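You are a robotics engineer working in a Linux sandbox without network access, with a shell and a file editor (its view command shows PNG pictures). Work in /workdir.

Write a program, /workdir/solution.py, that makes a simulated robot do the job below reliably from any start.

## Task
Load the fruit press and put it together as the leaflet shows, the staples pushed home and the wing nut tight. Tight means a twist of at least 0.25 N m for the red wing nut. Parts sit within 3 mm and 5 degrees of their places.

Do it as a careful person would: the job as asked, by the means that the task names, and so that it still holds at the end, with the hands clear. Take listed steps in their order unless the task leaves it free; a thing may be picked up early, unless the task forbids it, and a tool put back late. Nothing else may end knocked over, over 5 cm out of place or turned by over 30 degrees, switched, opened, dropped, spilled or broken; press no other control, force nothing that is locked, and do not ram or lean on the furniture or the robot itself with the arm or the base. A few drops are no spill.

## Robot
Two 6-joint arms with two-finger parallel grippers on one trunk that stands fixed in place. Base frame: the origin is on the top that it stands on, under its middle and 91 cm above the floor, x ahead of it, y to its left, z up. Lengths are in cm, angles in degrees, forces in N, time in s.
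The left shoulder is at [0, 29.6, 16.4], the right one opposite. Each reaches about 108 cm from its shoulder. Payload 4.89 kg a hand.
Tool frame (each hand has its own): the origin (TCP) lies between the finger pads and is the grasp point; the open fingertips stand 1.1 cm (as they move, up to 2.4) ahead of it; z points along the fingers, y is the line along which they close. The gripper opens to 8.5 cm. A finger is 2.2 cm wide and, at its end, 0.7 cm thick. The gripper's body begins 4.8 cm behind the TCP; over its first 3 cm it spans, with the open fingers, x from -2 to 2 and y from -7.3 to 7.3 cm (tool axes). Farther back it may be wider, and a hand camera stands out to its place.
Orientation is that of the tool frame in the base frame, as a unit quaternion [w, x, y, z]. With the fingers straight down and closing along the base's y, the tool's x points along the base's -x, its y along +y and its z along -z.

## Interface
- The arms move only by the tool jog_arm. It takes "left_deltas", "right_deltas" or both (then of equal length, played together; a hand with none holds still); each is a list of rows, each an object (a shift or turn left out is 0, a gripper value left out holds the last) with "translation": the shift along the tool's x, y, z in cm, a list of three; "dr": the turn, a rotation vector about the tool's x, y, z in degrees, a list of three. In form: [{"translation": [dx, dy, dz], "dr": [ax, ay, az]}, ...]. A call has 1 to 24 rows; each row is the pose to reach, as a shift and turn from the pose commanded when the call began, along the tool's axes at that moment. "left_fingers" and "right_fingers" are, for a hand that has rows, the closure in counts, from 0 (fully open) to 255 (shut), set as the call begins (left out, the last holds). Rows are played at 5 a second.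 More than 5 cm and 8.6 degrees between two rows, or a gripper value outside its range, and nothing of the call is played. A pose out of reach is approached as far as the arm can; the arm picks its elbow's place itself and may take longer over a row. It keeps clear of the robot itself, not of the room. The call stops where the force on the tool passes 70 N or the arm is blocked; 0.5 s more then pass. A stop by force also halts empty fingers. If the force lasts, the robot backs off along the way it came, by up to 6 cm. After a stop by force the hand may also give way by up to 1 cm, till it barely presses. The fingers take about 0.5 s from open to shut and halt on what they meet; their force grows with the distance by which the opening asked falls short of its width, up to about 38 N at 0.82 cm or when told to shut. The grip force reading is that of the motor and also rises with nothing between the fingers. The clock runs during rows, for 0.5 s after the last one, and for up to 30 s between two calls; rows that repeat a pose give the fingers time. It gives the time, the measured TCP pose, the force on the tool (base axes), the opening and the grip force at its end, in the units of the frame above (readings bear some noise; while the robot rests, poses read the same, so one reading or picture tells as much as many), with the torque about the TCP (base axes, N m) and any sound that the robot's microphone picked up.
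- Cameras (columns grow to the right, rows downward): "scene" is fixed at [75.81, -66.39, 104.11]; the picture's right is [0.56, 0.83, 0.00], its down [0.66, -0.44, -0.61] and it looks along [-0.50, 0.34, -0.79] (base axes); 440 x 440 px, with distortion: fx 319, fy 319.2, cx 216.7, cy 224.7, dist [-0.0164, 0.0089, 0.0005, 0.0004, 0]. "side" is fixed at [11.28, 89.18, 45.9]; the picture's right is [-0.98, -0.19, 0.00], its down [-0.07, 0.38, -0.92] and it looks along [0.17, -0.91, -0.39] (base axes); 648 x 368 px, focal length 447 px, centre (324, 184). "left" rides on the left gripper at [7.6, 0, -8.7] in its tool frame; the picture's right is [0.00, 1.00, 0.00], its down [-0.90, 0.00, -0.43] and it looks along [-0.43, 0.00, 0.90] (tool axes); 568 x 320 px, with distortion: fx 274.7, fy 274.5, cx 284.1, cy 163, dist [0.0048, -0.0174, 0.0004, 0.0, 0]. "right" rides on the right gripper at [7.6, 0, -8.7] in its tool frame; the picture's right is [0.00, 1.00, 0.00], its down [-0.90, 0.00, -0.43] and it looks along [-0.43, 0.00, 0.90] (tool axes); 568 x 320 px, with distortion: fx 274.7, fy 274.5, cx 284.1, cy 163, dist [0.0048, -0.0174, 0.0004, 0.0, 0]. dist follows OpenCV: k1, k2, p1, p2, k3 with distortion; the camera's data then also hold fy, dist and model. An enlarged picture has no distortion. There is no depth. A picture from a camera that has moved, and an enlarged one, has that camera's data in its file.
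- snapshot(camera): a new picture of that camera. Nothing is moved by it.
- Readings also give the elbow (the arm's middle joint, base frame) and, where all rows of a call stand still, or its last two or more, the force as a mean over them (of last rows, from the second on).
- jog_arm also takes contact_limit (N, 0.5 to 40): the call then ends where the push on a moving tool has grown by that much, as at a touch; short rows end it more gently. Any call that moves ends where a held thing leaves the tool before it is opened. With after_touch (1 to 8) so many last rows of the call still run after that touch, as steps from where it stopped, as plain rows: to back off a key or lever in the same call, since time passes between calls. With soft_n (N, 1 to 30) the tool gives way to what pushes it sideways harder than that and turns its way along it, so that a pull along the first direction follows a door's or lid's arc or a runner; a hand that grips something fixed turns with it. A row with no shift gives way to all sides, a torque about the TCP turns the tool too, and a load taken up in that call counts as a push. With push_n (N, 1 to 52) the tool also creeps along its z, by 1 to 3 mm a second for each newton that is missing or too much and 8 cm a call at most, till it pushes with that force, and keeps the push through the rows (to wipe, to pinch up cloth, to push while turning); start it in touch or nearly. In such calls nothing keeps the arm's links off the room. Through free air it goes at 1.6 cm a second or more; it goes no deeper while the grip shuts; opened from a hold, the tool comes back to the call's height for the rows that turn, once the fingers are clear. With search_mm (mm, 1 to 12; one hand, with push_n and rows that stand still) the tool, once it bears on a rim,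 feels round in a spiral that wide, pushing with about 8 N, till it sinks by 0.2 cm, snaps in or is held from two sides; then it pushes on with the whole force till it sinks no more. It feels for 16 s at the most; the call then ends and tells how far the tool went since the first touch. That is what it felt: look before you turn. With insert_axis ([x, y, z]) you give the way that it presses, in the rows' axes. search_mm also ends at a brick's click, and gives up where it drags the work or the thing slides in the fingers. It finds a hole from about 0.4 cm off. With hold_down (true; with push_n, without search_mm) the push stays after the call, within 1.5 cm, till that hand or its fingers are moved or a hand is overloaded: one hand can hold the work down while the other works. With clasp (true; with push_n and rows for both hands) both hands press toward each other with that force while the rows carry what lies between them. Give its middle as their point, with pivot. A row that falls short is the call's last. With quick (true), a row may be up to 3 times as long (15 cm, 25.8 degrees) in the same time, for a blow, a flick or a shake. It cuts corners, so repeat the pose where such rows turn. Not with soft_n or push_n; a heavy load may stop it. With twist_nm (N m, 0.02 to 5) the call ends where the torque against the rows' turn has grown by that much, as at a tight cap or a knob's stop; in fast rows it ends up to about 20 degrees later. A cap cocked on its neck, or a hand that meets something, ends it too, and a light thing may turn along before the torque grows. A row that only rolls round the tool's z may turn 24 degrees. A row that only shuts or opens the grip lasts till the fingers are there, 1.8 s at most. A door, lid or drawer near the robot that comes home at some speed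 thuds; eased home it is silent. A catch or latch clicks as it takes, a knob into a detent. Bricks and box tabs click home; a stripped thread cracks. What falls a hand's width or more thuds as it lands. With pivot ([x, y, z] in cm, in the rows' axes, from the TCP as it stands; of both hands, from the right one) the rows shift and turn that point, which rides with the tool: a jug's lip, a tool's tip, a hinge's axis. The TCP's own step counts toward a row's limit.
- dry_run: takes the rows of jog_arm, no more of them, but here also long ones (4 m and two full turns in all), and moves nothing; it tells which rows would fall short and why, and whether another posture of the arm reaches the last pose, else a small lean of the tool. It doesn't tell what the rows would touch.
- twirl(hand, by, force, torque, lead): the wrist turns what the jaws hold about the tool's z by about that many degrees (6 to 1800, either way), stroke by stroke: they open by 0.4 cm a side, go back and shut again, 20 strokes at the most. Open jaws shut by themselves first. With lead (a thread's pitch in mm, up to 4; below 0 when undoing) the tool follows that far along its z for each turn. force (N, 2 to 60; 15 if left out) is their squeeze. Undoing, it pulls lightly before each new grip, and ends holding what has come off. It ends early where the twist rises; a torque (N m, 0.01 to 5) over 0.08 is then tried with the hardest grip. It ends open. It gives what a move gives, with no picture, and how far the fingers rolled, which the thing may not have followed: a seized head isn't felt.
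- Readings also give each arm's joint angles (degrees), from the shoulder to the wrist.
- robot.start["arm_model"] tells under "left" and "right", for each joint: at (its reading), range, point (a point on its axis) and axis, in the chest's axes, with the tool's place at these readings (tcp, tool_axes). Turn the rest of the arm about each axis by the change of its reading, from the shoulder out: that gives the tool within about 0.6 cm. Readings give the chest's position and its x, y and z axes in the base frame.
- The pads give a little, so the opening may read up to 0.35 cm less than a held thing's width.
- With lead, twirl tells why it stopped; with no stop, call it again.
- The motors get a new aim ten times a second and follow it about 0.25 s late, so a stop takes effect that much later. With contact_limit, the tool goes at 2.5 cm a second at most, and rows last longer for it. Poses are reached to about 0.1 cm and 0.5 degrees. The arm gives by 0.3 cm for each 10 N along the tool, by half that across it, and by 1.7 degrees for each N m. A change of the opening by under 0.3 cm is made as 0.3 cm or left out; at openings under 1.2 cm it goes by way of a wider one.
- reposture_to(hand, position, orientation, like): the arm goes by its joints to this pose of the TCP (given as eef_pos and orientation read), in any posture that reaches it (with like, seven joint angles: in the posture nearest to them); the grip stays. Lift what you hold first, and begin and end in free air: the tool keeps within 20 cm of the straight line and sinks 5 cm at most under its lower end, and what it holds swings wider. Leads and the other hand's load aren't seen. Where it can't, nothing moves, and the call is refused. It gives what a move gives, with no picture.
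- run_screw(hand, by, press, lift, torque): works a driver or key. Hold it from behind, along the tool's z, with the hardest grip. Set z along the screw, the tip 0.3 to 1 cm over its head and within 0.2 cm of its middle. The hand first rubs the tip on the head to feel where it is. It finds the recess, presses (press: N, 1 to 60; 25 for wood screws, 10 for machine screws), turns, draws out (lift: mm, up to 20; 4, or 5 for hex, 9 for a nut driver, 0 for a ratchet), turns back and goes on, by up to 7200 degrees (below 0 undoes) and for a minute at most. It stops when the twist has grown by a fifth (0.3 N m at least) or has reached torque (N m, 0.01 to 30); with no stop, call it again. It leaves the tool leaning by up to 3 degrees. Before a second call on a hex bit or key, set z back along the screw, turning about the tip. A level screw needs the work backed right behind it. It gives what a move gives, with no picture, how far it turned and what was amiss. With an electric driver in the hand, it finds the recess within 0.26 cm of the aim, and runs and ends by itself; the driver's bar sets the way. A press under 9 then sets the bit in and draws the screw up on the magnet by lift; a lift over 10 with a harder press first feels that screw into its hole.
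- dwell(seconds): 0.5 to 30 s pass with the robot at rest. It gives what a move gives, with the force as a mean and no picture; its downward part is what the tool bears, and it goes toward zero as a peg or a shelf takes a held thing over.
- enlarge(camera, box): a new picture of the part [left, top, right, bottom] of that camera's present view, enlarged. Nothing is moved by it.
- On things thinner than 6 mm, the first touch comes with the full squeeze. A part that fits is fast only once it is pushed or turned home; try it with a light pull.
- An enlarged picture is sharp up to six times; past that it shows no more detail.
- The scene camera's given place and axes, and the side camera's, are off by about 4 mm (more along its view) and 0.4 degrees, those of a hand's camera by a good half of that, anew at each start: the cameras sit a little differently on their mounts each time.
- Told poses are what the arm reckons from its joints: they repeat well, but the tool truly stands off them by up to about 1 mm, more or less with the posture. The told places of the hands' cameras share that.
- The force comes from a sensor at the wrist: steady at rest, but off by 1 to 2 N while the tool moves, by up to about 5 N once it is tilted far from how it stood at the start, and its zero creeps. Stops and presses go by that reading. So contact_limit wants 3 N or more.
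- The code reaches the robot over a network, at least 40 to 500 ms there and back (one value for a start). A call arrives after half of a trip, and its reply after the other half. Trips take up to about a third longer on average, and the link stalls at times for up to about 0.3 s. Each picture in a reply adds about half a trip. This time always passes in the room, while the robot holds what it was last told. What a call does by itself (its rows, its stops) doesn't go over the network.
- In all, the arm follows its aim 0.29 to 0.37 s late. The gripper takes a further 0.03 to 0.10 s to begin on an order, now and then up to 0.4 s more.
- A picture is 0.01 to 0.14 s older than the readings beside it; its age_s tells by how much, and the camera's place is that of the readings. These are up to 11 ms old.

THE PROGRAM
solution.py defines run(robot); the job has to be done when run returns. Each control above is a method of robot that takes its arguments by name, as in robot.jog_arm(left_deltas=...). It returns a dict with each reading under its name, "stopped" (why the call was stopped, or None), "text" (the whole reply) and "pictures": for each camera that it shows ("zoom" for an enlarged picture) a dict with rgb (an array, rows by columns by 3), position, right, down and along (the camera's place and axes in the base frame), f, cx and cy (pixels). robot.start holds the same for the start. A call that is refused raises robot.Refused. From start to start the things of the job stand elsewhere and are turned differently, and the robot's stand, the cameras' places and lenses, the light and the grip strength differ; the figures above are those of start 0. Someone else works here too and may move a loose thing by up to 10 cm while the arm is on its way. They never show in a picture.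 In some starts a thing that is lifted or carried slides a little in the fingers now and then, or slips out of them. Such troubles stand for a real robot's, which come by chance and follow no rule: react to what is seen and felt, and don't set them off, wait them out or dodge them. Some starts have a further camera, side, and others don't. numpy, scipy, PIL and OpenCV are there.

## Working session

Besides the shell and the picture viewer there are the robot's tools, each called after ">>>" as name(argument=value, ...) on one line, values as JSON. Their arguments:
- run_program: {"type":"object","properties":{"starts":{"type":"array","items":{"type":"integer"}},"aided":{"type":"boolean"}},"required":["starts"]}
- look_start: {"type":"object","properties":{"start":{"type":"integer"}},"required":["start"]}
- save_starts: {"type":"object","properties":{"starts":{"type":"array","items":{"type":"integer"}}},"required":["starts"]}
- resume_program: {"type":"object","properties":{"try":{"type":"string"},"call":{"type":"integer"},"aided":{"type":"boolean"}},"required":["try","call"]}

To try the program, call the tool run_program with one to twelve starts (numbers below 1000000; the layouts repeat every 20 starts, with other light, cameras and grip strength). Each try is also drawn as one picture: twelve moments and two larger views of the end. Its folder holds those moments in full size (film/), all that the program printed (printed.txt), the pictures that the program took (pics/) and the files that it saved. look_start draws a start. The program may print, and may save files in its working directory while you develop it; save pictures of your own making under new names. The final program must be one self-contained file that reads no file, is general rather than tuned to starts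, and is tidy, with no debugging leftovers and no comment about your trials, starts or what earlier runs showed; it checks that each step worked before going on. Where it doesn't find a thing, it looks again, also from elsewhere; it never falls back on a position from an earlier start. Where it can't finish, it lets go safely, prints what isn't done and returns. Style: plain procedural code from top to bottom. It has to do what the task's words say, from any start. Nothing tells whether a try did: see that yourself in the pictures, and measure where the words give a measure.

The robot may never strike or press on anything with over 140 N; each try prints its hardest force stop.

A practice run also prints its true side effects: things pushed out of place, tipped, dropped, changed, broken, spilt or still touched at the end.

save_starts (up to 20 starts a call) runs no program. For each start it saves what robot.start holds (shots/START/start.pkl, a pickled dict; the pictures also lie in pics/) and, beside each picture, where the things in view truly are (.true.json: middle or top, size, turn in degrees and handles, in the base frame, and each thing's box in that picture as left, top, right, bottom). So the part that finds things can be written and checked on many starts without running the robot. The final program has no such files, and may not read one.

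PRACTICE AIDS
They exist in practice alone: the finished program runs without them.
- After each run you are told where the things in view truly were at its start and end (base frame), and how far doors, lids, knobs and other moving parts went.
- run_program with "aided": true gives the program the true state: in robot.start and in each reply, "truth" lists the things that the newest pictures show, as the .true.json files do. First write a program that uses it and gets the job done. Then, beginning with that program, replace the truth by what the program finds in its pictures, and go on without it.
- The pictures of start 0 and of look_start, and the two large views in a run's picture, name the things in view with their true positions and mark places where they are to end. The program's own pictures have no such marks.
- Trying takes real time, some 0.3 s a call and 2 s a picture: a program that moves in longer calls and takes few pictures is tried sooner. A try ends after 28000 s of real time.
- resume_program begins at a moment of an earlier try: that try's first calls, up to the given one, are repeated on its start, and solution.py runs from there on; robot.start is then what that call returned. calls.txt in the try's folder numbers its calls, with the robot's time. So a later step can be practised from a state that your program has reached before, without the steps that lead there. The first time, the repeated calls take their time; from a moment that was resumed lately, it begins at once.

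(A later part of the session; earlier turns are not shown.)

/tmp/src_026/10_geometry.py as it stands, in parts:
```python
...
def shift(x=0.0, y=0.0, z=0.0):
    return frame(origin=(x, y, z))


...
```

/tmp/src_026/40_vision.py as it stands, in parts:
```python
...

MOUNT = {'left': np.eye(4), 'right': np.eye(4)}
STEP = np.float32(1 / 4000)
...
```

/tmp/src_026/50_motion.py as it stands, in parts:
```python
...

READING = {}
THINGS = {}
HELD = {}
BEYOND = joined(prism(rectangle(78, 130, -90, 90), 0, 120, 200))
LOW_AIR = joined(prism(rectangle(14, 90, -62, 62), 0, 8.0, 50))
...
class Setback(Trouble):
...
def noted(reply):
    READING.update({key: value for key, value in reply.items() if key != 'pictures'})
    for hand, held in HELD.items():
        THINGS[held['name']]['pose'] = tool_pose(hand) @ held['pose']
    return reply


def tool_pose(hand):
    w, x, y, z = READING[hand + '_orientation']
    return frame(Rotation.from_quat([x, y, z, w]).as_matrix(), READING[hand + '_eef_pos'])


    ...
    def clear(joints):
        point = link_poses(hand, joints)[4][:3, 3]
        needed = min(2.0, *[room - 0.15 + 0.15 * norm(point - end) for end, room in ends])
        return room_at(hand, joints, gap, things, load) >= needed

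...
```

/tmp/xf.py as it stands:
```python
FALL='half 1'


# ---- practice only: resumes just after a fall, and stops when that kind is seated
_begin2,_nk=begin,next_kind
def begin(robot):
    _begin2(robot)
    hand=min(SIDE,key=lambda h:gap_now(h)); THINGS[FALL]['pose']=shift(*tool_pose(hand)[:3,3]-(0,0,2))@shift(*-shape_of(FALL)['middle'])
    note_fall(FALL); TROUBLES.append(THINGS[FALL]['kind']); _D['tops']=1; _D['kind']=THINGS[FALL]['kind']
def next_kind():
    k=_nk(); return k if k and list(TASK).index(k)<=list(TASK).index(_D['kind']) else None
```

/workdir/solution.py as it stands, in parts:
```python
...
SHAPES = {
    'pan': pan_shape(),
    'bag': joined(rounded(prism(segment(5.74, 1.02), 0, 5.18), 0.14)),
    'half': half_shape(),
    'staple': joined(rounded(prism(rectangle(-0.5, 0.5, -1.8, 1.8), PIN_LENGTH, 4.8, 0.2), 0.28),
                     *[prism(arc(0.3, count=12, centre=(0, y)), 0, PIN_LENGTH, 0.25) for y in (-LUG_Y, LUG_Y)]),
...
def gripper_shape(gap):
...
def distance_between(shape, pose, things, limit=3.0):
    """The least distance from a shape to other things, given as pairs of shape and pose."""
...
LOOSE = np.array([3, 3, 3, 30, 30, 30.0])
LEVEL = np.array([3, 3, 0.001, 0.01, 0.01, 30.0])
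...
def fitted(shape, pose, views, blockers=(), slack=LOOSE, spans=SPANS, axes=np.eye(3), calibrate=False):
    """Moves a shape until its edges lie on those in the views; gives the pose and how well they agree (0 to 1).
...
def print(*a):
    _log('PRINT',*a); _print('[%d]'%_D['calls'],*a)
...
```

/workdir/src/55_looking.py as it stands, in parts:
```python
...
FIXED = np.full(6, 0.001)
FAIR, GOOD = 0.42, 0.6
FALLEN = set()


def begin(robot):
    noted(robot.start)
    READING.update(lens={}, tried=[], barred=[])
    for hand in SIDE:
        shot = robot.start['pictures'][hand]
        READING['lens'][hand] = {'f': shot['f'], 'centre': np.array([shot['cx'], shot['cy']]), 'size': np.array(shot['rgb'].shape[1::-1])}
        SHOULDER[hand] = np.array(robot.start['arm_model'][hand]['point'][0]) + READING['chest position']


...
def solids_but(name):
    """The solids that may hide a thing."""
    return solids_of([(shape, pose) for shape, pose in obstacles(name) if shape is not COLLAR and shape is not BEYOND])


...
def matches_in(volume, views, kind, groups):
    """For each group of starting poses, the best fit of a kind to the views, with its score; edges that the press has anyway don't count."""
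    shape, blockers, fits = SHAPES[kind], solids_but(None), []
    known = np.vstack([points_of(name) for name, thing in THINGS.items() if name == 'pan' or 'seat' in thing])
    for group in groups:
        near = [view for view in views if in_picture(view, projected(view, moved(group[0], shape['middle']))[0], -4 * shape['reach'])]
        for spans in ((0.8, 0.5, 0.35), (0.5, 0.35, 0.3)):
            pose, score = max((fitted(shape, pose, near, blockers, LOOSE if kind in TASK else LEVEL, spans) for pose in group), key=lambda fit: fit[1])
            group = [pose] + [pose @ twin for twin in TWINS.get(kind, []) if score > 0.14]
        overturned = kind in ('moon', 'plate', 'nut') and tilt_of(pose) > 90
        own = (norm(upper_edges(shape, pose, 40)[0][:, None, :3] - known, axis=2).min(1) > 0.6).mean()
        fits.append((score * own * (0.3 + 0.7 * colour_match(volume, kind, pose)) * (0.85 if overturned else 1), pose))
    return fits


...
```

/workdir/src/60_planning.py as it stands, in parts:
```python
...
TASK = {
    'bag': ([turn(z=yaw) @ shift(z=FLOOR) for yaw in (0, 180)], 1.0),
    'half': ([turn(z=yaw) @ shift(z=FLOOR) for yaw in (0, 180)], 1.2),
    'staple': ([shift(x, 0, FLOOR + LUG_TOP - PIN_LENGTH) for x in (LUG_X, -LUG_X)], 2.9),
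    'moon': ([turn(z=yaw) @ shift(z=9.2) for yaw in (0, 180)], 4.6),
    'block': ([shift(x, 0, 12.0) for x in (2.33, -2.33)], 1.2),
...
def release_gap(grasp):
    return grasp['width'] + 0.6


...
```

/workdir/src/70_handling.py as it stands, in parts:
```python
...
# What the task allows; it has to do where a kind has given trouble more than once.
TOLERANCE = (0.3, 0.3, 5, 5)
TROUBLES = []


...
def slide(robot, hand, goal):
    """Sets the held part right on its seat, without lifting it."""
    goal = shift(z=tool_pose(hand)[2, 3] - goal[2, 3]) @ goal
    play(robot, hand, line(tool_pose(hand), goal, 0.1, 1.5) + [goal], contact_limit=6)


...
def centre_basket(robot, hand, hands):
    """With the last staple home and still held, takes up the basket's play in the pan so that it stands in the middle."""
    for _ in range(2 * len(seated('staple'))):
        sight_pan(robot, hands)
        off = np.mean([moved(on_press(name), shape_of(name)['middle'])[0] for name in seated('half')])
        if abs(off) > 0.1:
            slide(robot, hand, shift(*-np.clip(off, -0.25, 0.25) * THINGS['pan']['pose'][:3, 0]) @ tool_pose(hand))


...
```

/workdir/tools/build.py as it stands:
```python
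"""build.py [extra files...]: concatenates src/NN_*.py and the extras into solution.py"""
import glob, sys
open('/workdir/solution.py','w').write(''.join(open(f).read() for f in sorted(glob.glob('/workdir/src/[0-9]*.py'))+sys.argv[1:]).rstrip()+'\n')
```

```bash
cd /workdir; cat src/80_job.py; cat tools/mk.sh tools/mkfall.sh tools/x_drop2.py tools/debug.py
```

```text
# ---------------------------------------------------------------- the wing nut

TIGHT = 0.25


def turning_room(hand, tool):
    """How far the wrist can turn clockwise from this pose."""
    joints = joints_for(hand, tool)
    return -1.0 if joints is None or abs(joints[5]) > 168 else 168 - SIDE[hand] * joints[5]


def roll(robot, hand, angle, step, **options):
    """Turns the tool about its own axis; clockwise, seen from above, for an angle over 0."""
    count = int(np.ceil(abs(angle) / step))
    return play(robot, hand, [tool_pose(hand) @ turn(z=angle * (i + 1) / count) for i in range(count)], **options)


def twist_now(robot, hand):
    return noted(robot.dwell(seconds=0.5))[hand + '_torque'][2]


def on_spindle(name):
    return norm(on_press(name)[:2, 3]) < 0.3 and tilt_of(on_press(name)) < 6 and on_press(name)[2, 3] < SPINDLE_TOP - 0.2


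def regrip_nut(robot, hand):
    """Lets go of the nut, turns the wrist back above its wings and takes it again; gives the twist that the free hand reads."""
    name, held = held_name(hand), HELD.pop(hand)
    set_fingers(robot, hand, held['grasp']['width'] + 0.7)
    glide(robot, hand, shift(z=3.2) @ tool_pose(hand), 1.6)
    pose, score = best_fit(name, [picture(robot, hand, points_of(name))], [THINGS[name]['pose'] @ turn(z=yaw) for yaw in (0, 12, -12)],
                           np.array([0.02, 0.02, 0.05, 0.01, 0.01, 20]))
    if score < 0.8 * FAIR:
        raise Trouble('the nut does not stand on the spindle as it was left')
    THINGS[name]['pose'] = shift(*THINGS['pan']['pose'][:2, 3], pose[2, 3]) @ turn(z=yaw_of(pose))
    upright = [grasp for grasp in GRASPS['nut'] if grasp['pose'][2, 2] < -0.99]
    grasp = max(upright, key=lambda grasp: turning_room(hand, THINGS[name]['pose'] @ grasp['pose']))
    tool = THINGS[name]['pose'] @ grasp['pose']
    roll(robot, hand, turning_room(hand, tool_pose(hand)) - turning_room(hand, tool), 22)
    glide(robot, hand, shift(z=2.8) @ tool)
    ease(robot, hand, tool, 'on its way to the nut')
    free_twist = twist_now(robot, hand)
    set_fingers(robot, hand, 0)
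    HELD[hand] = {**held, 'grasp': grasp, 'pose': inv(tool_pose(hand)) @ THINGS[name]['pose']}
    return free_twist


def screw_down(robot, hand):
    """Runs the nut down the spindle stroke by stroke, and tightens it in small steps."""
    name, free_twist, twists = held_name(hand), twist_now(robot, hand), []
    THINGS[name]['seat'] = None
    for _ in range(18):
        stopped = roll(robot, hand, turning_room(hand, tool_pose(hand)), 8, push_n=5, twist_nm=0.15)
        while stopped and turning_room(hand, tool_pose(hand)) > 4 and on_press(held_name(hand))[2, 3] < 17.6:
            twists.append(twist_now(robot, hand) - free_twist)
            if twists[-1] > 1.6 * TIGHT or (np.array(twists) > 1.1 * TIGHT).sum() > 16:
                return
            roll(robot, hand, 2, 0.7)
        free_twist = regrip_nut(robot, hand)
    raise Trouble('the nut does not come tight')


# ---------------------------------------------------------------- the job

def take(robot, name, goals, by_detour):
    """Takes hold of a thing in a way that leads to one of the goals; gives that move."""
    views = examine(robot, name)
    grasps = takeable(name, THINGS[name]['pose'])
    READING['barred'].clear()
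    for _ in range(24):
        move = plan(name, grasps, goals, by_detour)
        if not move:
            break
        if approach(robot, name, move):
            grip(robot, name, move, views)
            return move
        READING['barred'].append((move['hand'], move['grasp']['number']))
    if 'seat' not in THINGS[name] and drag(robot, name):
        raise Setback('the %s had to be drawn into the open' % name)
    raise Trouble('there is no way to take the %s' % name)


def install(robot, name):
    """Brings one part to a free seat of its kind; before its turn, only out of the way."""
    kind = THINGS[name]['kind']
    taken = [THINGS[other]['seat'] for other in seated(kind)]
    places = [seat @ like for number, seat in enumerate(TASK[kind][0]) if number not in taken for like in likes_of(kind)]
    goals = [THINGS['pan']['pose'] @ place for place in places if kind == next_kind()]
    for by_detour in (True, True, False):
        move = take(robot, name, goals, by_detour)
        if 'detour' not in move:
            break
        raise_held(robot, move['hand'], move['slant'])
        glance_at_held(robot, move['hand'])
        set_down(robot, move['hand'], move['goal'])
        if not goals:
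            return
    hands = [move['hand']]
    if kind != 'nut' or not on_spindle(name):
        raise_held(robot, move['hand'], move['slant'])
        look_at_held(robot, move['hand'])
        if move['goal'] is None:
            move = hand_over(robot, move['hand'], goals, move['parking'])
        hands = bring_to_seat(robot, move['hand'], next(place for place, goal in zip(places, goals) if goal is move['goal']))
    if kind == 'nut':
        screw_down(robot, move['hand'])
    let_go(robot, move['hand'])
    THINGS[name]['seat'] = None
    try:
        check_seat(robot, sight_pan(robot, hands), name)
    except Setback:
        check_afresh(robot, name)
    READING['tried'].clear()


def put_aside(robot, hand):
    """Leaves the held thing where it was taken or at a free spot; the nut stays on the spindle."""
    name = held_name(hand)
    if THINGS[name]['kind'] == 'nut' and on_spindle(name):
        THINGS[name]['seat'] = None
        return let_go(robot, hand)
    raise_held(robot, hand)
    glance_at_held(robot, hand)
    origin, holding = HELD[hand]['origin'], {**HELD[hand]['grasp'], 'pose': inv(HELD[hand]['pose']), 'merit': 0}
    choices = [[origin]] if norm(origin[:2, 3] - THINGS['pan']['pose'][:2, 3]) > PAN_RADIUS else []
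    choices += [*standing(name), *standing(name, [frame(THINGS[name]['pose'][:3, :3])])]
    for goals in [[shift(z=rise) @ goal for goal in goals] for rise in (0, 1.5, 4) for goals in choices]:
        for _, grasp, goal in placings(name, [holding], goals):
            parking, room = room_to_place(name, goal, hand, grasp)
            if room > 0.2:
                park(robot, OTHER[hand], parking)
                return set_down(robot, hand, goal)
    raise Trouble('there is no place to put the %s down' % name)


def note_fall(name):
    """Expects a thing that has slipped out to lie below where it was, until it is seen again."""
    thing, others = THINGS[name], obstacles(name)
    while points_of(name)[:, 2].min() > 0.2 and distance_between(shape_of(name), thing['pose'], others) > -0.1:
        thing['pose'] = shift(z=-0.2) @ thing['pose']
    thing.pop('seat', None)
    FALLEN.add(thing['kind'])


def free_hands(robot):
    """Puts aside what is still held and takes both hands up and out."""
    for hand in list(HELD):
        if holds(hand):
            put_aside(robot, hand)
        else:
            note_fall(HELD.pop(hand)['name'])
    for hand in SIDE:
        if hand_room(tool_pose(hand), gap_now(hand), kept_clear()) < 1.5:
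            set_fingers(robot, hand, min(gap_now(hand) + 0.6, OPEN))
            withdraw(robot, hand)


def next_kind():
    return next((kind for kind, (seats, _) in TASK.items() if len(seated(kind)) < len(seats)), None)


def next_part(kind):
    """The part to take next. What lies astray on the press comes first; after a fall, so does the find that is least sure."""
    astray = sorted((name for name, thing in THINGS.items() if thing.get('seat', 0) is None), key=lambda name: -middle_of(name)[2])
    loose = [name for name, thing in THINGS.items() if thing['kind'] == kind and 'seat' not in thing]
    choices = astray or sorted(loose, key=lambda name: THINGS[name]['score'], reverse=kind not in FALLEN)
    if not choices:
        raise Trouble('a %s is not to be seen' % kind)
    return choices[TROUBLES.count(kind) // 2 % len(choices)]


def check_top(robot):
    """Measures again the parts that were seated last."""
    for name in next((seated(kind) for kind in list(TASK)[-2::-1] if seated(kind)), []):
        check_afresh(robot, name)


def build(robot):
    """Works through the leaflet, until all is seated or one kind of part has given too much trouble."""
    stale = True
    while next_kind() and TROUBLES.count(next_kind()) < 9:
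        kind = next_kind()
        try:
            free_hands(robot)
            if stale:
                survey(robot, len(TROUBLES))
                stale = False
                check_top(robot)
            install(robot, next_part(kind))
        except (Trouble, robot.Refused) as trouble:
            print(trouble)
            TROUBLES.append(kind)
            stale = stale or not isinstance(trouble, Setback)


def stand_back(robot):
    """Lets go of what is still held, in the end right below where it is, and takes both arms away from the work."""
    for attempt in range(4):
        try:
            for hand in [hand for hand in HELD if attempt > 1 and holds(hand)]:
                touch_down(robot, hand, shift(z=-points_of(held_name(hand))[:, 2].min()) @ tool_pose(hand))
                let_go(robot, hand)
            free_hands(robot)
            for hand in sorted(SIDE, key=lambda hand: -tool_pose(hand)[2, 3]):
                park(robot, hand)
            return
        except (Trouble, robot.Refused) as trouble:
            print(trouble)


def run(robot):
    begin(robot)
    build(robot)
    stand_back(robot)
    undone = [kind for kind, (seats, _) in TASK.items() if len(seated(kind)) < len(seats)]
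    print('not done: ' + ', '.join(undone) if undone else 'the press is put together')
#!/bin/bash
# mk.sh [state.pkl] [extra.py]: debug build
cd /workdir
if [ -n "$1" ] && [ "$1" != "-" ]; then echo "RESUME='/workdir/$1'" > /tmp/res.py; else echo "RESUME=None" > /tmp/res.py; fi
python3 tools/build.py tools/debug.py /tmp/res.py $2 && python3 tools/names.py
#!/bin/bash
# mkfall.sh RUN call 'name'
cd /workdir
S=$(ls runs/$1/state*.pkl | sed -E 's/.*state([0-9]+).pkl/\1/' | sort -n | awk -v c=$2 '$1<c{l=$1} END{print l}')
(echo "FALL='$3'"; cat tools/x_fall.py) > /tmp/xf.py
tools/mk.sh runs/$1/state$S.pkl /tmp/xf.py; echo state $S


# ---- practice only: lets parts fall early on their way to the press, to try the recovery
_bring=bring_to_seat
_DR={'done':set()}
def bring_to_seat(robot,hand,place):
    name=held_name(hand); kind=THINGS[name]['kind']
    if 'dice' not in _DR:
        _DR['dice']=np.random.default_rng(int(abs(THINGS['pan']['pose'][0,3])*1e6)); print('drops',DROPS(_DR))
    key=(kind,len(seated(kind)))
    if key in _DR['plan'] and key not in _DR['done']:
        _DR['done'].add(key)
        poses=route(hand,tool_for(hand,THINGS['pan']['pose']@lifted(place,kind,HOVER)),gap_now(hand),True)
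        n=next((i for i,p in enumerate(poses) if norm((p-THINGS['pan']['pose'])[:2,3])<16),len(poses))
        k=int(_DR['dice'].uniform(0,max(n-1,0)))
        if k: play(robot,hand,poses[:k])
        _log('DROP',name,middle_of(name))
        play(robot,hand,poses[k:k+3],gap_now(hand)+1.0); noted(robot.dwell(seconds=1.0)); set_fingers(robot,hand,0)
        raise Trouble('the held thing left the tool')
    return _bring(robot,hand,place)
def DROPS(D):
    keys=[(k,i) for k in TASK for i in range(len(TASK[k][0]))]
    D['plan']=[keys[i] for i in sorted(D['dice'].choice(len(keys),5,replace=False))]; return D['plan']


# ================================================================ DEBUG (never in the final program)
import pickle as _pk, time as _tm, os as _os, traceback as _tb
np.set_printoptions(precision=2, suppress=True, linewidth=200)
_KIND={'fruit press pan':'pan','press basket half':'half','basket staple':'staple','apple pulp bag':'bag','half moon board':'moon','pressing block':'block','pressure plate':'plate','brass thrust washer':'washer','red wing nut':'nut'}
_D={'calls':0,'n':0,'truth':[],'log':open('log.txt','w')}
_print=print
def force_now(hand): return np.array(READING[hand+'_contact_force'],float)
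def _log(*a):
    _print('[%d %.0fs]'%(_D['calls'],READING.get('time',0)),*a,file=_D['log'],flush=True)
def print(*a):
    _log('PRINT',*a); _print('[%d]'%_D['calls'],*a)
class _Proxy:
    def __init__(s,r): s.r=r; s.start=r.start; s.Refused=r.Refused
    def __getattr__(s,k):
        def f(**kw):
            _D['calls']+=1
            out=getattr(s.r,k)(**kw)
            if out.get('truth'): _D['truth']=out['truth']
            if out.get('stopped'):
                h='left' if 'left_deltas' in kw else 'right'
                _log('STOP',h,out['stopped'].split(':',1)[-1][:45],'F',out[h+'_contact_force'],'T',out[h+'_torque'],'gap',out[h+'_finger_gap'])
            for key in out:
                if 'out of reach' in key:
                    h=key.split()[0]; jj=np.delete(np.array(out[h+'_joint angles']),2); oj=np.delete(np.array(out[OTHER[h]+'_joint angles']),2)
                    _log('SHORT',h,out[key][:90],jj,oj,'room %.1f'%body_room(h,jj,out[h+'_finger_gap'],oj),[f.name for f in _tb.extract_stack()[-8:-1] if f.name not in('g','play')])
            return out
        return f
def _vs(name,pose=None):
    t=THINGS[name]; pose=t['pose'] if pose is None else pose; k=t['kind']
    c=moved(pose,SHAPES[k]['middle'] if k!='pan' else (0,-1.25,9.5))
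    s='%s yaw %.1f tilt %.1f'%(c,yaw_of(pose),tilt_of(pose))
    T=[x for x in _D['truth'] if _KIND.get(x['name'])==k]
    if T:
        x=min(T,key=lambda x:norm(c-x['centre'])); s+=' | err %s true yaw %.0f tilt %.0f'%(c-x['centre'],x['yaw'],x['tilt'])
    return s
def _shot(tag,name,views):
    ims=[]
    for v in views:
        im=(255*(v['rgb']/255.)**0.75).astype(np.uint8).copy()
        e=visible_edges(shape_of(name),THINGS[name]['pose'],v,solids_but(name))
        for p in projected(v,moved(THINGS[name]['pose'],e[:,:3]))[0]: cv2.circle(im,(int(p[0]*16),int(p[1]*16)),14,(0,255,255),-1,cv2.LINE_AA,4)
        ims.append(cv2.resize(im[::-1,::-1],(568,320)))
    if ims: cv2.imwrite('d%03d_%s_%s.jpg'%(_D['calls'],tag,name.replace(' ','')),np.hstack(ims)[...,::-1],[1,88])
def _strip(views): return [{k:x for k,x in v.items() if k not in('tones','slopes')} for v in views]
def _wrap(fname,before=None,after=None):
    f=globals()[fname]
    def g(*a,**k):
        if before: before(*a,**k)
        try: r=f(*a,**k)
        except Trouble:
            if after and fname in('measure_held',): _shot('FAIL',HELD[a[0]]['name'],a[1])
            raise
        if after: after(r,*a,**k)
        return r
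    globals()[fname]=g
def _state(*a):
    _pk.dump((THINGS,HELD,MOUNT,{k:READING[k] for k in READING if k in('calibrated','tried','surveys')},_D['calls']),open('state%d.pkl'%_D['calls'],'wb'))
    _log('=== state',*a[1:])
def _bf(r,name,views,*a,**k):
    _D['last']=(name,views,r[1])
    import sys
    c=sys._getframe(2).f_code.co_name
    if c in('grip','regrip_nut') and len(views)==1: _log(c,'view %.2f'%r[1],_vs(name,r[0]))
_wrap('best_fit',after=_bf)
_wrap('install',before=_state)
_wrap('take_stock',before=lambda views,*a:_pk.dump(([{**v,'rgb':cv2.imencode('.png',v['rgb'])[1],'free':v['free'].astype(np.float16)} for v in _strip(views)],THINGS,MOUNT,_D['truth']),open('survey%d.pkl'%_D['calls'],'wb')),
      after=lambda r,*a:[_log('stock',n,'%.2f'%t.get('score',0),_vs(n)) for n,t in THINGS.items() if t['kind']!='holder'])
_wrap('calibrate',after=lambda r,*a:_log('mount',*['%s %s %s'%(h,M[:3,3],rotation_vector(M)) for h,M in MOUNT.items()]))
def _ex(r,robot,name): _log('examine',name,len(r),'%.2f'%THINGS[name]['score'],_vs(name)); _shot('ex',name,r)
_wrap('examine',after=_ex)
def _tk(robot,name,m,views):
    g=m['grasp']; _log('take',name,m['hand'],m['parking'],'tip',moved(g['pose'],(0,0,fingertip(g['width']))),'no %d tilt %.0f'%(g['number'],180-tilt_of(THINGS[name]['pose']@g['pose'])),'open %.1f room %.1f slant %d'%(g['opening'],m['room'],m['slant']))
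_wrap('grip',before=_tk)
_wrap('approach',after=lambda r,robot,name,m:r or _log('barred',name,m['hand'],m['grasp']['number'],'room %.1f slant %d'%(m['room'],m['slant'])))
_wrap('set_fingers',after=lambda r,robot,hand,gap:gap==0 and _log('closed %.2f'%r))
def _mh(r,hand,views):
    n=HELD[hand]['name']; d=HELD[hand]['pose']@HELD[hand]['grasp']['pose']
    _log('held',n,len(views),'%.2f'%_D['last'][2],'gap %.2f'%gap_now(hand),'slip',d[:3,3],rotation_vector(d),_vs(n)); _shot('held',n,views)
_wrap('measure_held',after=_mh)
_wrap('sight_pan',after=lambda r,*a:_log('pan',_vs('pan'),*['%s %s'%(h,(M@THINGS['pan']['pose']-THINGS['pan']['pose'])[:3,3]) for h,M in r.items()]))
_wrap('touch_down',after=lambda r,robot,hand,*a:_log('touch %.2f'%r,force_now(hand)))
def _mf(r,name,seat,*a): _log('seat',name,'%.2f'%_D['last'][2],'ok' if r else 'BAD','off',misfit(name,seat),on_press(name)[:3,3],_vs(name)); _shot('seat',name,_D['last'][1])
_wrap('sits_well',after=_mf)
_wrap('plan_detour',after=lambda r,name,*a:_log('detour',name,r and (r['hand'],r['goal'][:3,3])))
_survey,_check_top=survey,check_top
def survey(robot,n):
    if not(RESUME and n==0): _survey(robot,n)
def check_top(robot):
    if not(RESUME and _D.setdefault('tops',0)==0): _check_top(robot)
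    _D['tops']=1
_wrap('twist_now',after=lambda r,robot,hand:_log('twist %.2f z %.2f yaw %.0f'%(r,on_press('nut')[2,3],yaw_of(tool_pose(hand)@DOWN)),force_now(hand),READING.get('sound') or ''))
_wrap('plan_passing',after=lambda r,name,hand,g,*a:_log('passing',name,hand,g['number'],r and (r['grasp']['number'],moved(r['meeting'],shape_of(name)['middle']),(r['meeting']@g['pose'])[:3,2],(r['meeting']@r['grasp']['pose'])[:3,2])))
_wrap('note_fall',after=lambda r,name:_log('fall',name,_vs(name)))
_travel=travel
def travel(robot,hand,goal,gap=None):
    try: _travel(robot,hand,goal,gap)
    except Trouble:
        _log('travel failed',joints_now(hand),joints_for(hand,goal),(goal-tool_pose(hand))[:3,3],READING['text'][:300].replace('\n',' ')); raise
_run,_begin=run,begin
def begin(robot):
    if RESUME:
        robot.start={'arm_model':_pk.load(open('/workdir/shots/0/start.pkl','rb'))['arm_model'],**robot.start,'pictures':{h:robot.snapshot(camera=h)['pictures'][h] for h in SIDE}}
    _begin(robot)
    if RESUME:
        T,H,M,R,c=_pk.load(open(RESUME,'rb')); THINGS.update(T); HELD.update(H); MOUNT.update(M); READING.update(R); _D['calls']=c
def run(robot):
    try: _run(_Proxy(robot))
    except Exception: _log(_tb.format_exc()); _print(_tb.format_exc()[-700:])
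    import resource; _log('cpu %.0f rss %d'%(_tm.process_time(),resource.getrusage(resource.RUSAGE_SELF).ru_maxrss//1024))
def _dump(tag,name,views,**k):
    vs=[{**v,'rgb':cv2.imencode('.png',v['rgb'])[1]} for v in _strip(views)]
    _pk.dump(dict(name=name,views=vs,things=THINGS,held=HELD,mount=MOUNT,truth=_D['truth'],reading={a:b for a,b in READING.items() if a not in('text','truth')},**k),open('f%03d_%s.pkl'%(_D['calls'],tag),'wb'))
_wrap('measure_held',before=lambda hand,views:hand in HELD and _dump('held',HELD[hand]['name'],views,hand=hand))
def _bf0(name,views,starts,*a,**k):
    import sys
    c=sys._getframe(2).f_code.co_name
    if c in('examine','check_seat','regrip_nut','grip'): _dump(c,name,views,starts=starts if isinstance(starts,list) else [starts])
_wrap('anchors_in',before=lambda views:_dump('sight_pan','pan',views))
_wrap('best_fit',before=_bf0)
_wrap('searched_fit',before=_bf0,after=lambda r,name,views,*a:r[1]<GOOD and _log('poor fit',name,'%.2f'%r[1],_vs(name,r[0])))
_wrap('push_staple',after=lambda r,robot,hand,goal:_log('pushed',r,'%.2f'%(tool_pose(hand)-goal)[2,3],force_now(hand)))
def _dr(r,robot,name): _log('dragged',name,r,_vs(name))
_wrap('drag',before=lambda robot,name:_log('drag',name,_vs(name)),after=_dr)
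def _off(): return np.mean([moved(on_press(n),shape_of(n)['middle']) for n in seated('half')],0)[:2]
_wrap('centre_basket',after=lambda r,*a:_log('centred',_off(),*[_vs(n) for n in seated('half')]))
_wrap('slide',before=lambda robot,hand,goal:_log('slide',(goal-tool_pose(hand))[:2,3]))
```

```bash
cd /workdir; python3 - <<'EOF'
p='src/70_handling.py'
s=open(p).read()
old="""        if abs(off) > 0.1:
            slide(robot, hand, shift(*-np.clip(off, -0.25, 0.25) * THINGS['pan']['pose'][:3, 0]) @ tool_pose(hand))
"""
new="""        if abs(off) < 0.1:
            break
        slide(robot, hand, shift(*-np.clip(off, -0.25, 0.25) * THINGS['pan']['pose'][:3, 0]) @ tool_pose(hand))
"""
assert old in s
open(p,'w').write(s.replace(old,new))
EOF
ls runs/029_start146/state*.pkl; grep -n "=== state" runs/029_start146/log.txt; tools/mk.sh runs/029_start146/state642.pkl; ls runs | tail -12; cat tools/lg.sh
```

```text
runs/029_start146/state1037.pkl
runs/029_start146/state104.pkl
runs/029_start146/state1131.pkl
runs/029_start146/state1175.pkl
runs/029_start146/state1223.pkl
runs/029_start146/state144.pkl
runs/029_start146/state192.pkl
runs/029_start146/state282.pkl
runs/029_start146/state332.pkl
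runs/029_start146/state374.pkl
runs/029_start146/state416.pkl
runs/029_start146/state517.pkl
runs/029_start146/state563.pkl
runs/029_start146/state642.pkl
runs/029_start146/state687.pkl
runs/029_start146/state735.pkl
runs/029_start146/state840.pkl
runs/029_start146/state930.pkl
runs/029_start146/state976.pkl
53:[104 284s] === state bag 1
69:[144 393s] === state bag 2
84:[192 487s] === state half 1
115:[282 705s] === state half 2
130:[332 810s] === state half 1
143:[374 914s] === state half 1
158:[416 996s] === state staple 1
191:[517 1252s] === state staple 2
206:[563 1344s] === state staple 1
235:[642 1547s] === state staple 1
250:[687 1642s] === state moon 1
265:[735 1743s] === state moon 2
297:[840 1997s] === state block 1
328:[930 2226s] === state block 2
343:[976 2321s] === state block 1
365:[1037 2449s] === state plate
398:[1131 2676s] === state plate
413:[1175 2765s] === state washer
428:[1223 2871s] === state nut
027_start133
027_start134
027_start135
028_start114
029_start136
029_start137
029_start138
029_start139
029_start141
029_start143
029_start146
029_start152
#!/bin/bash
# lg.sh RUN from to [grep -v pattern]: log lines between two call numbers, shortened
awk -v a=$2 -v b=$3 '{n=substr($1,2)+0; if (substr($1,1,1)=="[" && n>=a && n<=b) print}' /workdir/runs/$1/log.txt | grep -vE "${4:-stock| pan |agreement}" | sed -E 's/ +/ /g; s/\[ /[/g; s/ \]/]/g; s/true yaw/ty/; s/; the commanded.*//; s/stopped in row//' | cut -c1-${5:-200}
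```

>>> resume_program(try="029_start146", call=642, aided=true)

```text
start 146: the program ran to its end; ended at 2653 s after 511 calls; force stops 0; side effects: none; picture: runs/030_start146/film.png
truly, at the start (base frame, cm): fruit press pan middle [30.0, 3.5, 9.5], turned -90.0 degrees; press basket half middle [45.6, 40.4, 5.2], turned 143.0 degrees; basket staple middle [20.1, 39.1, 4.0], turned -86.0 degrees; apple pulp bag middle [41.1, -15.0, 3.8], turned 59.0 degrees; half moon board middle [19.8, -18.3, 2.6], turned 176.0 degrees; pressing block middle [26.5, 50.5, 1.2], turned 104.0 degrees; press basket half middle [29.4, 35.2, 5.5], turned -86.0 degrees; basket staple middle [19.7, 44.1, 4.0], turned -86.0 degrees; apple pulp bag middle [31.9, -19.5, 3.8], turned -90.0 degrees; half moon board middle [9.1, -29.1, 1.4], turned -176.0 degrees; pressing block middle [40.7, 22.6, 2.4], turned -165.0 degrees; pressure plate middle [48.6, -30.8, 1.8], turned 59.0 degrees; brass thrust washer middle [28.5, -36.9, 2.2], turned -90.0 degrees; red wing nut middle [28.5, -30.1, 2.7], turned 0.0 degrees; glass cake stand middle [87.2, 34.3, 3.6], turned -90.0 degrees
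truly, at the end (base frame, cm): fruit press pan middle [30.0, 3.5, 9.5], turned -90.0 degrees; press basket half middle [27.6, 3.5, 8.3], turned 90.0 degrees; basket staple middle [31.3, 11.7, 11.7], turned -90.0 degrees; apple pulp bag middle [34.6, 3.6, 6.6], turned -90.0 degrees; half moon board middle [27.7, 3.5, 10.6], turned 90.0 degrees; pressing block middle [31.2, 1.2, 13.2], turned -90.0 degrees; press basket half middle [34.8, 3.5, 8.3], turned -90.0 degrees; basket staple middle [31.1, -4.6, 11.7], turned 90.0 degrees; apple pulp bag middle [27.8, 3.5, 6.6], turned 90.0 degrees; half moon board middle [34.7, 3.6, 10.6], turned -89.0 degrees; pressing block middle [31.2, 5.9, 13.2], turned -89.0 degrees; pressure plate middle [31.2, 3.5, 15.6], turned 121.0 degrees; brass thrust washer middle [31.2, 3.5, 17.0], turned -174.0 degrees; red wing nut middle [31.2, 3.5, 18.7], turned -11.0 degrees
truly, parts that move: island near top drawer slides from 0 (shut) to 482 (open) mm: 0 at the start, 0 to 0 on the way, 0 at the end
[1151] the press is put together
```

```bash
cd /workdir; tools/lg.sh 030_start146 642 700; tools/mkfall.sh 029_start141 830 'moon 1'; cat tools/x_fall.py
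```

```text
[642 1555s] === state staple 1
[650 1574s] examine staple 1 2 0.74 [46.67 44.91 0.42] yaw 55.7 tilt 86.9 | err [-0.03 0.01 -0.08] ty 57 tilt 90
[652 1578s] take staple 1 left 60 tip [-0.4 0. 3.] no 42 tilt 42 open 5.4 room 3.0 slant 0
[656 1589s] closed 3.60
[657 1589s] held staple 1 1 0.75 gap 3.60 slip [-0.05 0.02 0.13] [-0.23 -0.06 0.06] [46.67 44.87 0.29] yaw 56.1 tilt 86.6 | err [-0.03 -0.03 -0.21] ty 24 tilt 90
[661 1598s] held staple 1 1 0.72 gap 3.60 slip [-0.06 0.03 0.09] [-0.14 -0.24 -0.03] [46.7 44.89 11.51] yaw 56.2 tilt 86.4 | err [-0. -0.01 -0.19] ty 113 tilt 90
[669 1614s] held staple 1 2 0.75 gap 3.60 slip [-0.05 0.04 0.02] [0.05 1.93 0.1] [31.09 -4.83 23.9] yaw 89.5 tilt 2.0 | err [-0.01 0.07 0.] ty 89 tilt 3
[675 1624s] held staple 1 2 0.78 gap 3.60 slip [-0.03 0.07 0.01] [0.27 2.75 0.32] [31.16 -4.66 14.54] yaw 89.9 tilt 1.0 | err [-0.04 0.04 -0.06] ty 90 tilt 2
[678 1634s] touch -0.00 [2.1 -0.7 0.4]
[679 1634s] STOP left the force on the tool changed by as much as F [1.8, 0.0, 2.0] T [0.07, 0.17, 0.11] gap 3.6
[679 1637s] pushed True -0.02 [1.8 0. 2.]
[679 1637s] slide [-0.05 0.03]
[682 1638s] centred [-0.02 0.] [34.81 3.58 8.15] yaw -90.0 tilt 0.2 | err [0.01 0.08 -0.15] ty -90 tilt 0 [27.52 3.53 8.19] yaw 89.6 tilt 0.2 | err [-0.08 0.03 -0.11] true yaw 90 tilt 0
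[688 1645s] seat staple 1 0.80 ok off [0.09 0.03 0.43 1.09] [8.08 -0.05 9.25] [31.13 -4.6 11.64] yaw 89.6 tilt 1.1 | err [0.03 -0. -0.06] ty 90 tilt 0
[688 1645s] === state moon 1
[697 1686s] examine moon 1 2 0.84 [19.83 -18.38 2.53] yaw 176.0 tilt 0.7 | err [0.03 -0.08 -0.07] ty 176 tilt 0
[700 1699s] take moon 1 right 60 tip [-0.5 3.17 1.97] no 70 tilt 29 open 3.2 room 3.0 slant 0
state 810


# ---- practice only: resumes just after a fall, and stops when that kind is seated
_begin2,_nk=begin,next_kind
def begin(robot):
    _begin2(robot)
    hand=min(SIDE,key=lambda h:gap_now(h)); THINGS[FALL]['pose']=shift(*tool_pose(hand)[:3,3]-(0,0,2))@shift(*-shape_of(FALL)['middle'])
    note_fall(FALL); TROUBLES.append(THINGS[FALL]['kind']); _D['tops']=1; _D['kind']=THINGS[FALL]['kind']
def next_kind():
    k=_nk(); return k if k and list(TASK).index(k)<=list(TASK).index(_D['kind']) else None
```

>>> resume_program(try="029_start141", call=830, aided=true)

```text
start 141: the program ran to its end; ended at 2444 s after 201 calls; force stops 0; side effects: fpress moon0 was dropped, not set down; fpress pulp1 was dropped, not set down; fpress basket1 was dropped, not set down; picture: runs/031_start141/film.png
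truly, at the start (base frame, cm): fruit press pan middle [37.7, 0.3, 9.5], turned -89.0 degrees; press basket half middle [51.5, 34.4, 5.1], turned -123.0 degrees; basket staple middle [25.4, 34.9, 4.0], turned -92.0 degrees; apple pulp bag middle [15.7, -8.5, 2.6], turned 50.0 degrees; half moon board middle [42.8, -19.6, 2.6], turned -154.0 degrees; pressing block middle [46.9, 18.7, 2.4], turned -10.0 degrees; press basket half middle [34.4, 30.1, 5.5], turned -92.0 degrees; basket staple middle [25.6, 39.9, 4.0], turned -92.0 degrees; apple pulp bag middle [38.9, -49.9, 2.6], turned 179.0 degrees; half moon board middle [14.3, -25.0, 1.4], turned -87.0 degrees; pressing block middle [22.9, 19.4, 2.4], turned 34.0 degrees; pressure plate middle [21.8, -41.3, 2.4], turned 179.0 degrees; brass thrust washer middle [33.0, -41.9, 2.2], turned -92.0 degrees; red wing nut middle [33.3, -35.1, 2.7], turned -2.0 degrees; fruit press leaflet middle [62.7, -0.1, 13.3], turned -93.0 degrees; dark press board middle [34.9, -31.5, 1.6], turned -92.0 degrees
truly, at the end (base frame, cm): fruit press pan middle [37.7, 0.3, 9.5], turned -89.0 degrees; press basket half middle [35.3, 0.2, 8.3], turned 91.0 degrees; basket staple middle [38.9, 8.4, 11.7], turned -88.0 degrees; apple pulp bag middle [35.6, 0.2, 6.6], turned 90.0 degrees; half moon board middle [35.5, 0.2, 10.6], turned 91.0 degrees; pressing block middle [46.9, 18.9, 2.4], turned -10.0 degrees; press basket half middle [42.6, 0.4, 8.3], turned -89.0 degrees; basket staple middle [39.0, -7.9, 11.7], turned -89.0 degrees; apple pulp bag middle [42.3, 0.3, 6.6], turned 91.0 degrees; half moon board middle [42.5, 0.5, 10.6], turned -89.0 degrees; pressing block middle [23.0, 19.6, 2.4], turned 34.0 degrees; pressure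 plate middle [21.8, -41.3, 2.4], turned 179.0 degrees; brass thrust washer middle [33.0, -41.9, 2.2], turned -92.0 degrees; red wing nut middle [33.3, -35.1, 2.7], turned -2.0 degrees
[907] the moon 2 had to be drawn into the open
[1009] not done: block, plate, washer, nut
```

```bash
cd /workdir; python3 - <<'EOF'
def rep(p,old,new,n=1):
    s=open(p).read(); assert s.count(old)==n,(p,old,s.count(old)); open(p,'w').write(s.replace(old,new))
rep('src/55_looking.py',"""def begin(robot):
    noted(robot.start)
""","""def begin(robot):
    for record in (READING, THINGS, HELD, FALLEN, TROUBLES):
        record.clear()
    noted(robot.start)
""")
rep('src/55_looking.py',"""        shot = robot.start['pictures'][hand]
""","""        shot, MOUNT[hand] = robot.start['pictures'][hand], np.eye(4)
""")
rep('src/40_vision.py',"MOUNT = {'left': np.eye(4), 'right': np.eye(4)}","MOUNT = {'left': np.eye(4), 'right': np.eye(4)}  # how each hand's camera sits off its told place")
rep('src/55_looking.py',"FAIR, GOOD = 0.42, 0.6\nFALLEN = set()\n","FAIR, GOOD = 0.42, 0.6\n")
rep('src/70_handling.py',"TOLERANCE = (0.3, 0.3, 5, 5)\nTROUBLES = []\n","TOLERANCE = (0.3, 0.3, 5, 5)\n")
rep('src/50_motion.py',"""READING = {}
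THINGS = {}
HELD = {}
""","""READING = {}  # the robot's latest readings
THINGS = {}  # by name: kind, pose, and for what is on the press its seat (None while it lies astray there)
HELD = {}  # by hand: the name of what it holds, its grasp, and its pose in the tool frame
FALLEN = set()  # the kinds of which a part has slipped out
TROUBLES = []  # for each step that went wrong, the kind that was in hand
""")
rep('src/80_job.py',"except (Trouble, robot.Refused) as trouble:","except Exception as trouble:",2)
EOF
sed -i 's/the kind that was in hand/the kind whose turn it was/' src/50_motion.py
cat tools/build.py; python3 tools/build.py; python3 tools/names.py; wc solution.py; grep -nE "open\(|pickle|truth|_log|debug|DEBUG|\.json|start [0-9]" solution.py; awk '{ if (length($0)>150) print FILENAME": "FNR": "length($0) }' solution.py; grep -n "^$" solution.py | awk -F: 'NR>2 && $1==p+1 && p==q+1 {print "triple blank",$1} {q=p;p=$1}'; cat tools/names.py
```

```text
"""build.py [extra files...]: concatenates src/NN_*.py and the extras into solution.py"""
import glob, sys
open('/workdir/solution.py','w').write(''.join(open(f).read() for f in sorted(glob.glob('/workdir/src/[0-9]*.py'))+sys.argv[1:]).rstrip()+'\n')
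  2213  14609 114115 solution.py
solution.py: 1105: 151
solution.py: 1487: 154
triple blank 521
"""undefined and unused globals of solution.py"""
import dis, builtins, types, ast
src=open('/workdir/solution.py').read(); code=compile(src,'solution.py','exec')
defined={i.argval for i in dis.get_instructions(code) if i.opname in('STORE_NAME','STORE_GLOBAL')}; used=set()
def walk(c):
    for i in dis.get_instructions(c):
        if i.opname in('LOAD_GLOBAL','LOAD_NAME'):
            used.add(i.argval)
            if i.argval not in defined and not hasattr(builtins,i.argval): print('undefined',i.argval,c.co_name)
    for k in c.co_consts:
        if isinstance(k,types.CodeType): walk(k)
walk(code); u=sorted(n for n in defined-used-{'run','__doc__'} if n[0]!='_')
if u: print('unused',u)
```

```bash
cd /workdir; sed -n '1105p;1487p;515,524p' solution.py; tail -c 200 src/40_vision.py | cat -A | tail -4; head -3 src/45_finding.py | cat -A | cut -c1-60; for f in src/*.py; do echo $f $(head -2 $f | tr -d -c '\n' | wc -c) "$(head -2 $f | cut -c1-20 | tr '\n' '|')" "$(tail -2 $f | cut -c1-20| tr '\n' '|')"; done
```

```text
        for i, hand in enumerate(hands):
            MOUNT[hand] = MOUNT[hand] @ shift(*step[6 + 6 * i:9 + 6 * i]) @ turn(*step[9 + 6 * i:12 + 6 * i])
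    agreement = strength * np.exp(-((offset - row @ step) / 0.12) ** 2)
    return pose, agreement.sum() / (len(agreement) + 15)



# ---------------------------------------------------------------- finding things in wide views

CELL, BINS, RIM = np.array([0.4, 0.4, 0.6]), 8, 60
            pose, score = max((fitted(shape, pose, near, blockers, LOOSE if kind in TASK else LEVEL, spans) for pose in group), key=lambda fit: fit[1])
        if grasp['number'] in misses or any(distance_between(gripper_shape(release_gap(giving)), first, [(gripper_shape(grasp['opening']), second)]) < 0.5
shift(*step[6 + 6 * i:9 + 6 * i]) @ turn(*step[9 + 6 * i:12 + 6 * i])$
    agreement = strength * np.exp(-((offset - row @ step) / 0.12) ** 2)$
    return pose, agreement.sum() / (len(agreement) + 15)$
$
$
$
# ----------------------------------------------------------
src/10_geometry.py 2 """Loads the fruit p||     return shift(*po||
src/20_shapes.py 2 |# ------------------|     'unseen': joined|}|
src/30_robot.py 2 |# ------------------|                dista|               dista|
src/40_vision.py 2 |# ------------------|     return pose, agr||
src/45_finding.py 2 ||         overall[max(|    return found|
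src/50_motion.py 2 |# ------------------|         travel(robot|        travel(robot|
src/55_looking.py 2 ||         THINGS['hold|    return views|
src/60_planning.py 2 || |GRASPS = {kind: [{**|
src/70_handling.py 2 ||         hands += [ha|    check_seat(robot|
src/80_job.py 2 ||     undone = [kind f|    print('not done:|
```

```bash
cd /workdir; python3 - <<'EOF'
def rep(p,old,new,n=1):
    s=open(p).read(); assert s.count(old)==n,(p,old,s.count(old)); open(p,'w').write(s.replace(old,new))
rep('src/55_looking.py',"""            pose, score = max((fitted(shape, pose, near, blockers, LOOSE if kind in TASK else LEVEL, spans) for pose in group), key=lambda fit: fit[1])
""","""            pose, score = max((fitted(shape, pose, near, blockers, slack, spans) for pose in group), key=lambda fit: fit[1])
""")
rep('src/55_looking.py',"""    shape, blockers, fits = SHAPES[kind], solids_but(None), []
""","""    shape, blockers, slack, fits = SHAPES[kind], solids_but(None), LOOSE if kind in TASK else LEVEL, []
""")
rep('src/60_planning.py',"""        if grasp['number'] in misses or any(distance_between(gripper_shape(release_gap(giving)), first, [(gripper_shape(grasp['opening']), second)]) < 0.5
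                                            for first, second in pairs):
""","""        leaving, coming = gripper_shape(release_gap(giving)), gripper_shape(grasp['opening'])
        if grasp['number'] in misses or any(distance_between(leaving, first, [(coming, second)]) < 0.5 for first, second in pairs):
""")
import glob
for f in sorted(glob.glob('src/[0-9]*.py')):
    s=open(f).read().strip('\n')+'\n'
    open(f,'w').write(s if '10_' in f else '\n\n'+s)
EOF
python3 tools/build.py; python3 tools/names.py; python3 -c "
import re;s=open('/workdir/solution.py').read();print(len(re.findall(r'\n{4,}',s)), max(map(len,s.splitlines())))"; python3 -c "import solution; print('ok')"; cp solution.py /tmp/solution_032.py; rm -rf /tmp/src_032; cp -r src /tmp/src_032; df -h /workdir | tail -1; free -m
```

```text
0 149
ok
/dev/vda        252G   17G   65G  21% /
               total        used        free      shared  buff/cache   available
Mem:            3984         418        3429          13         413        3566
Swap:              0           0           0
```

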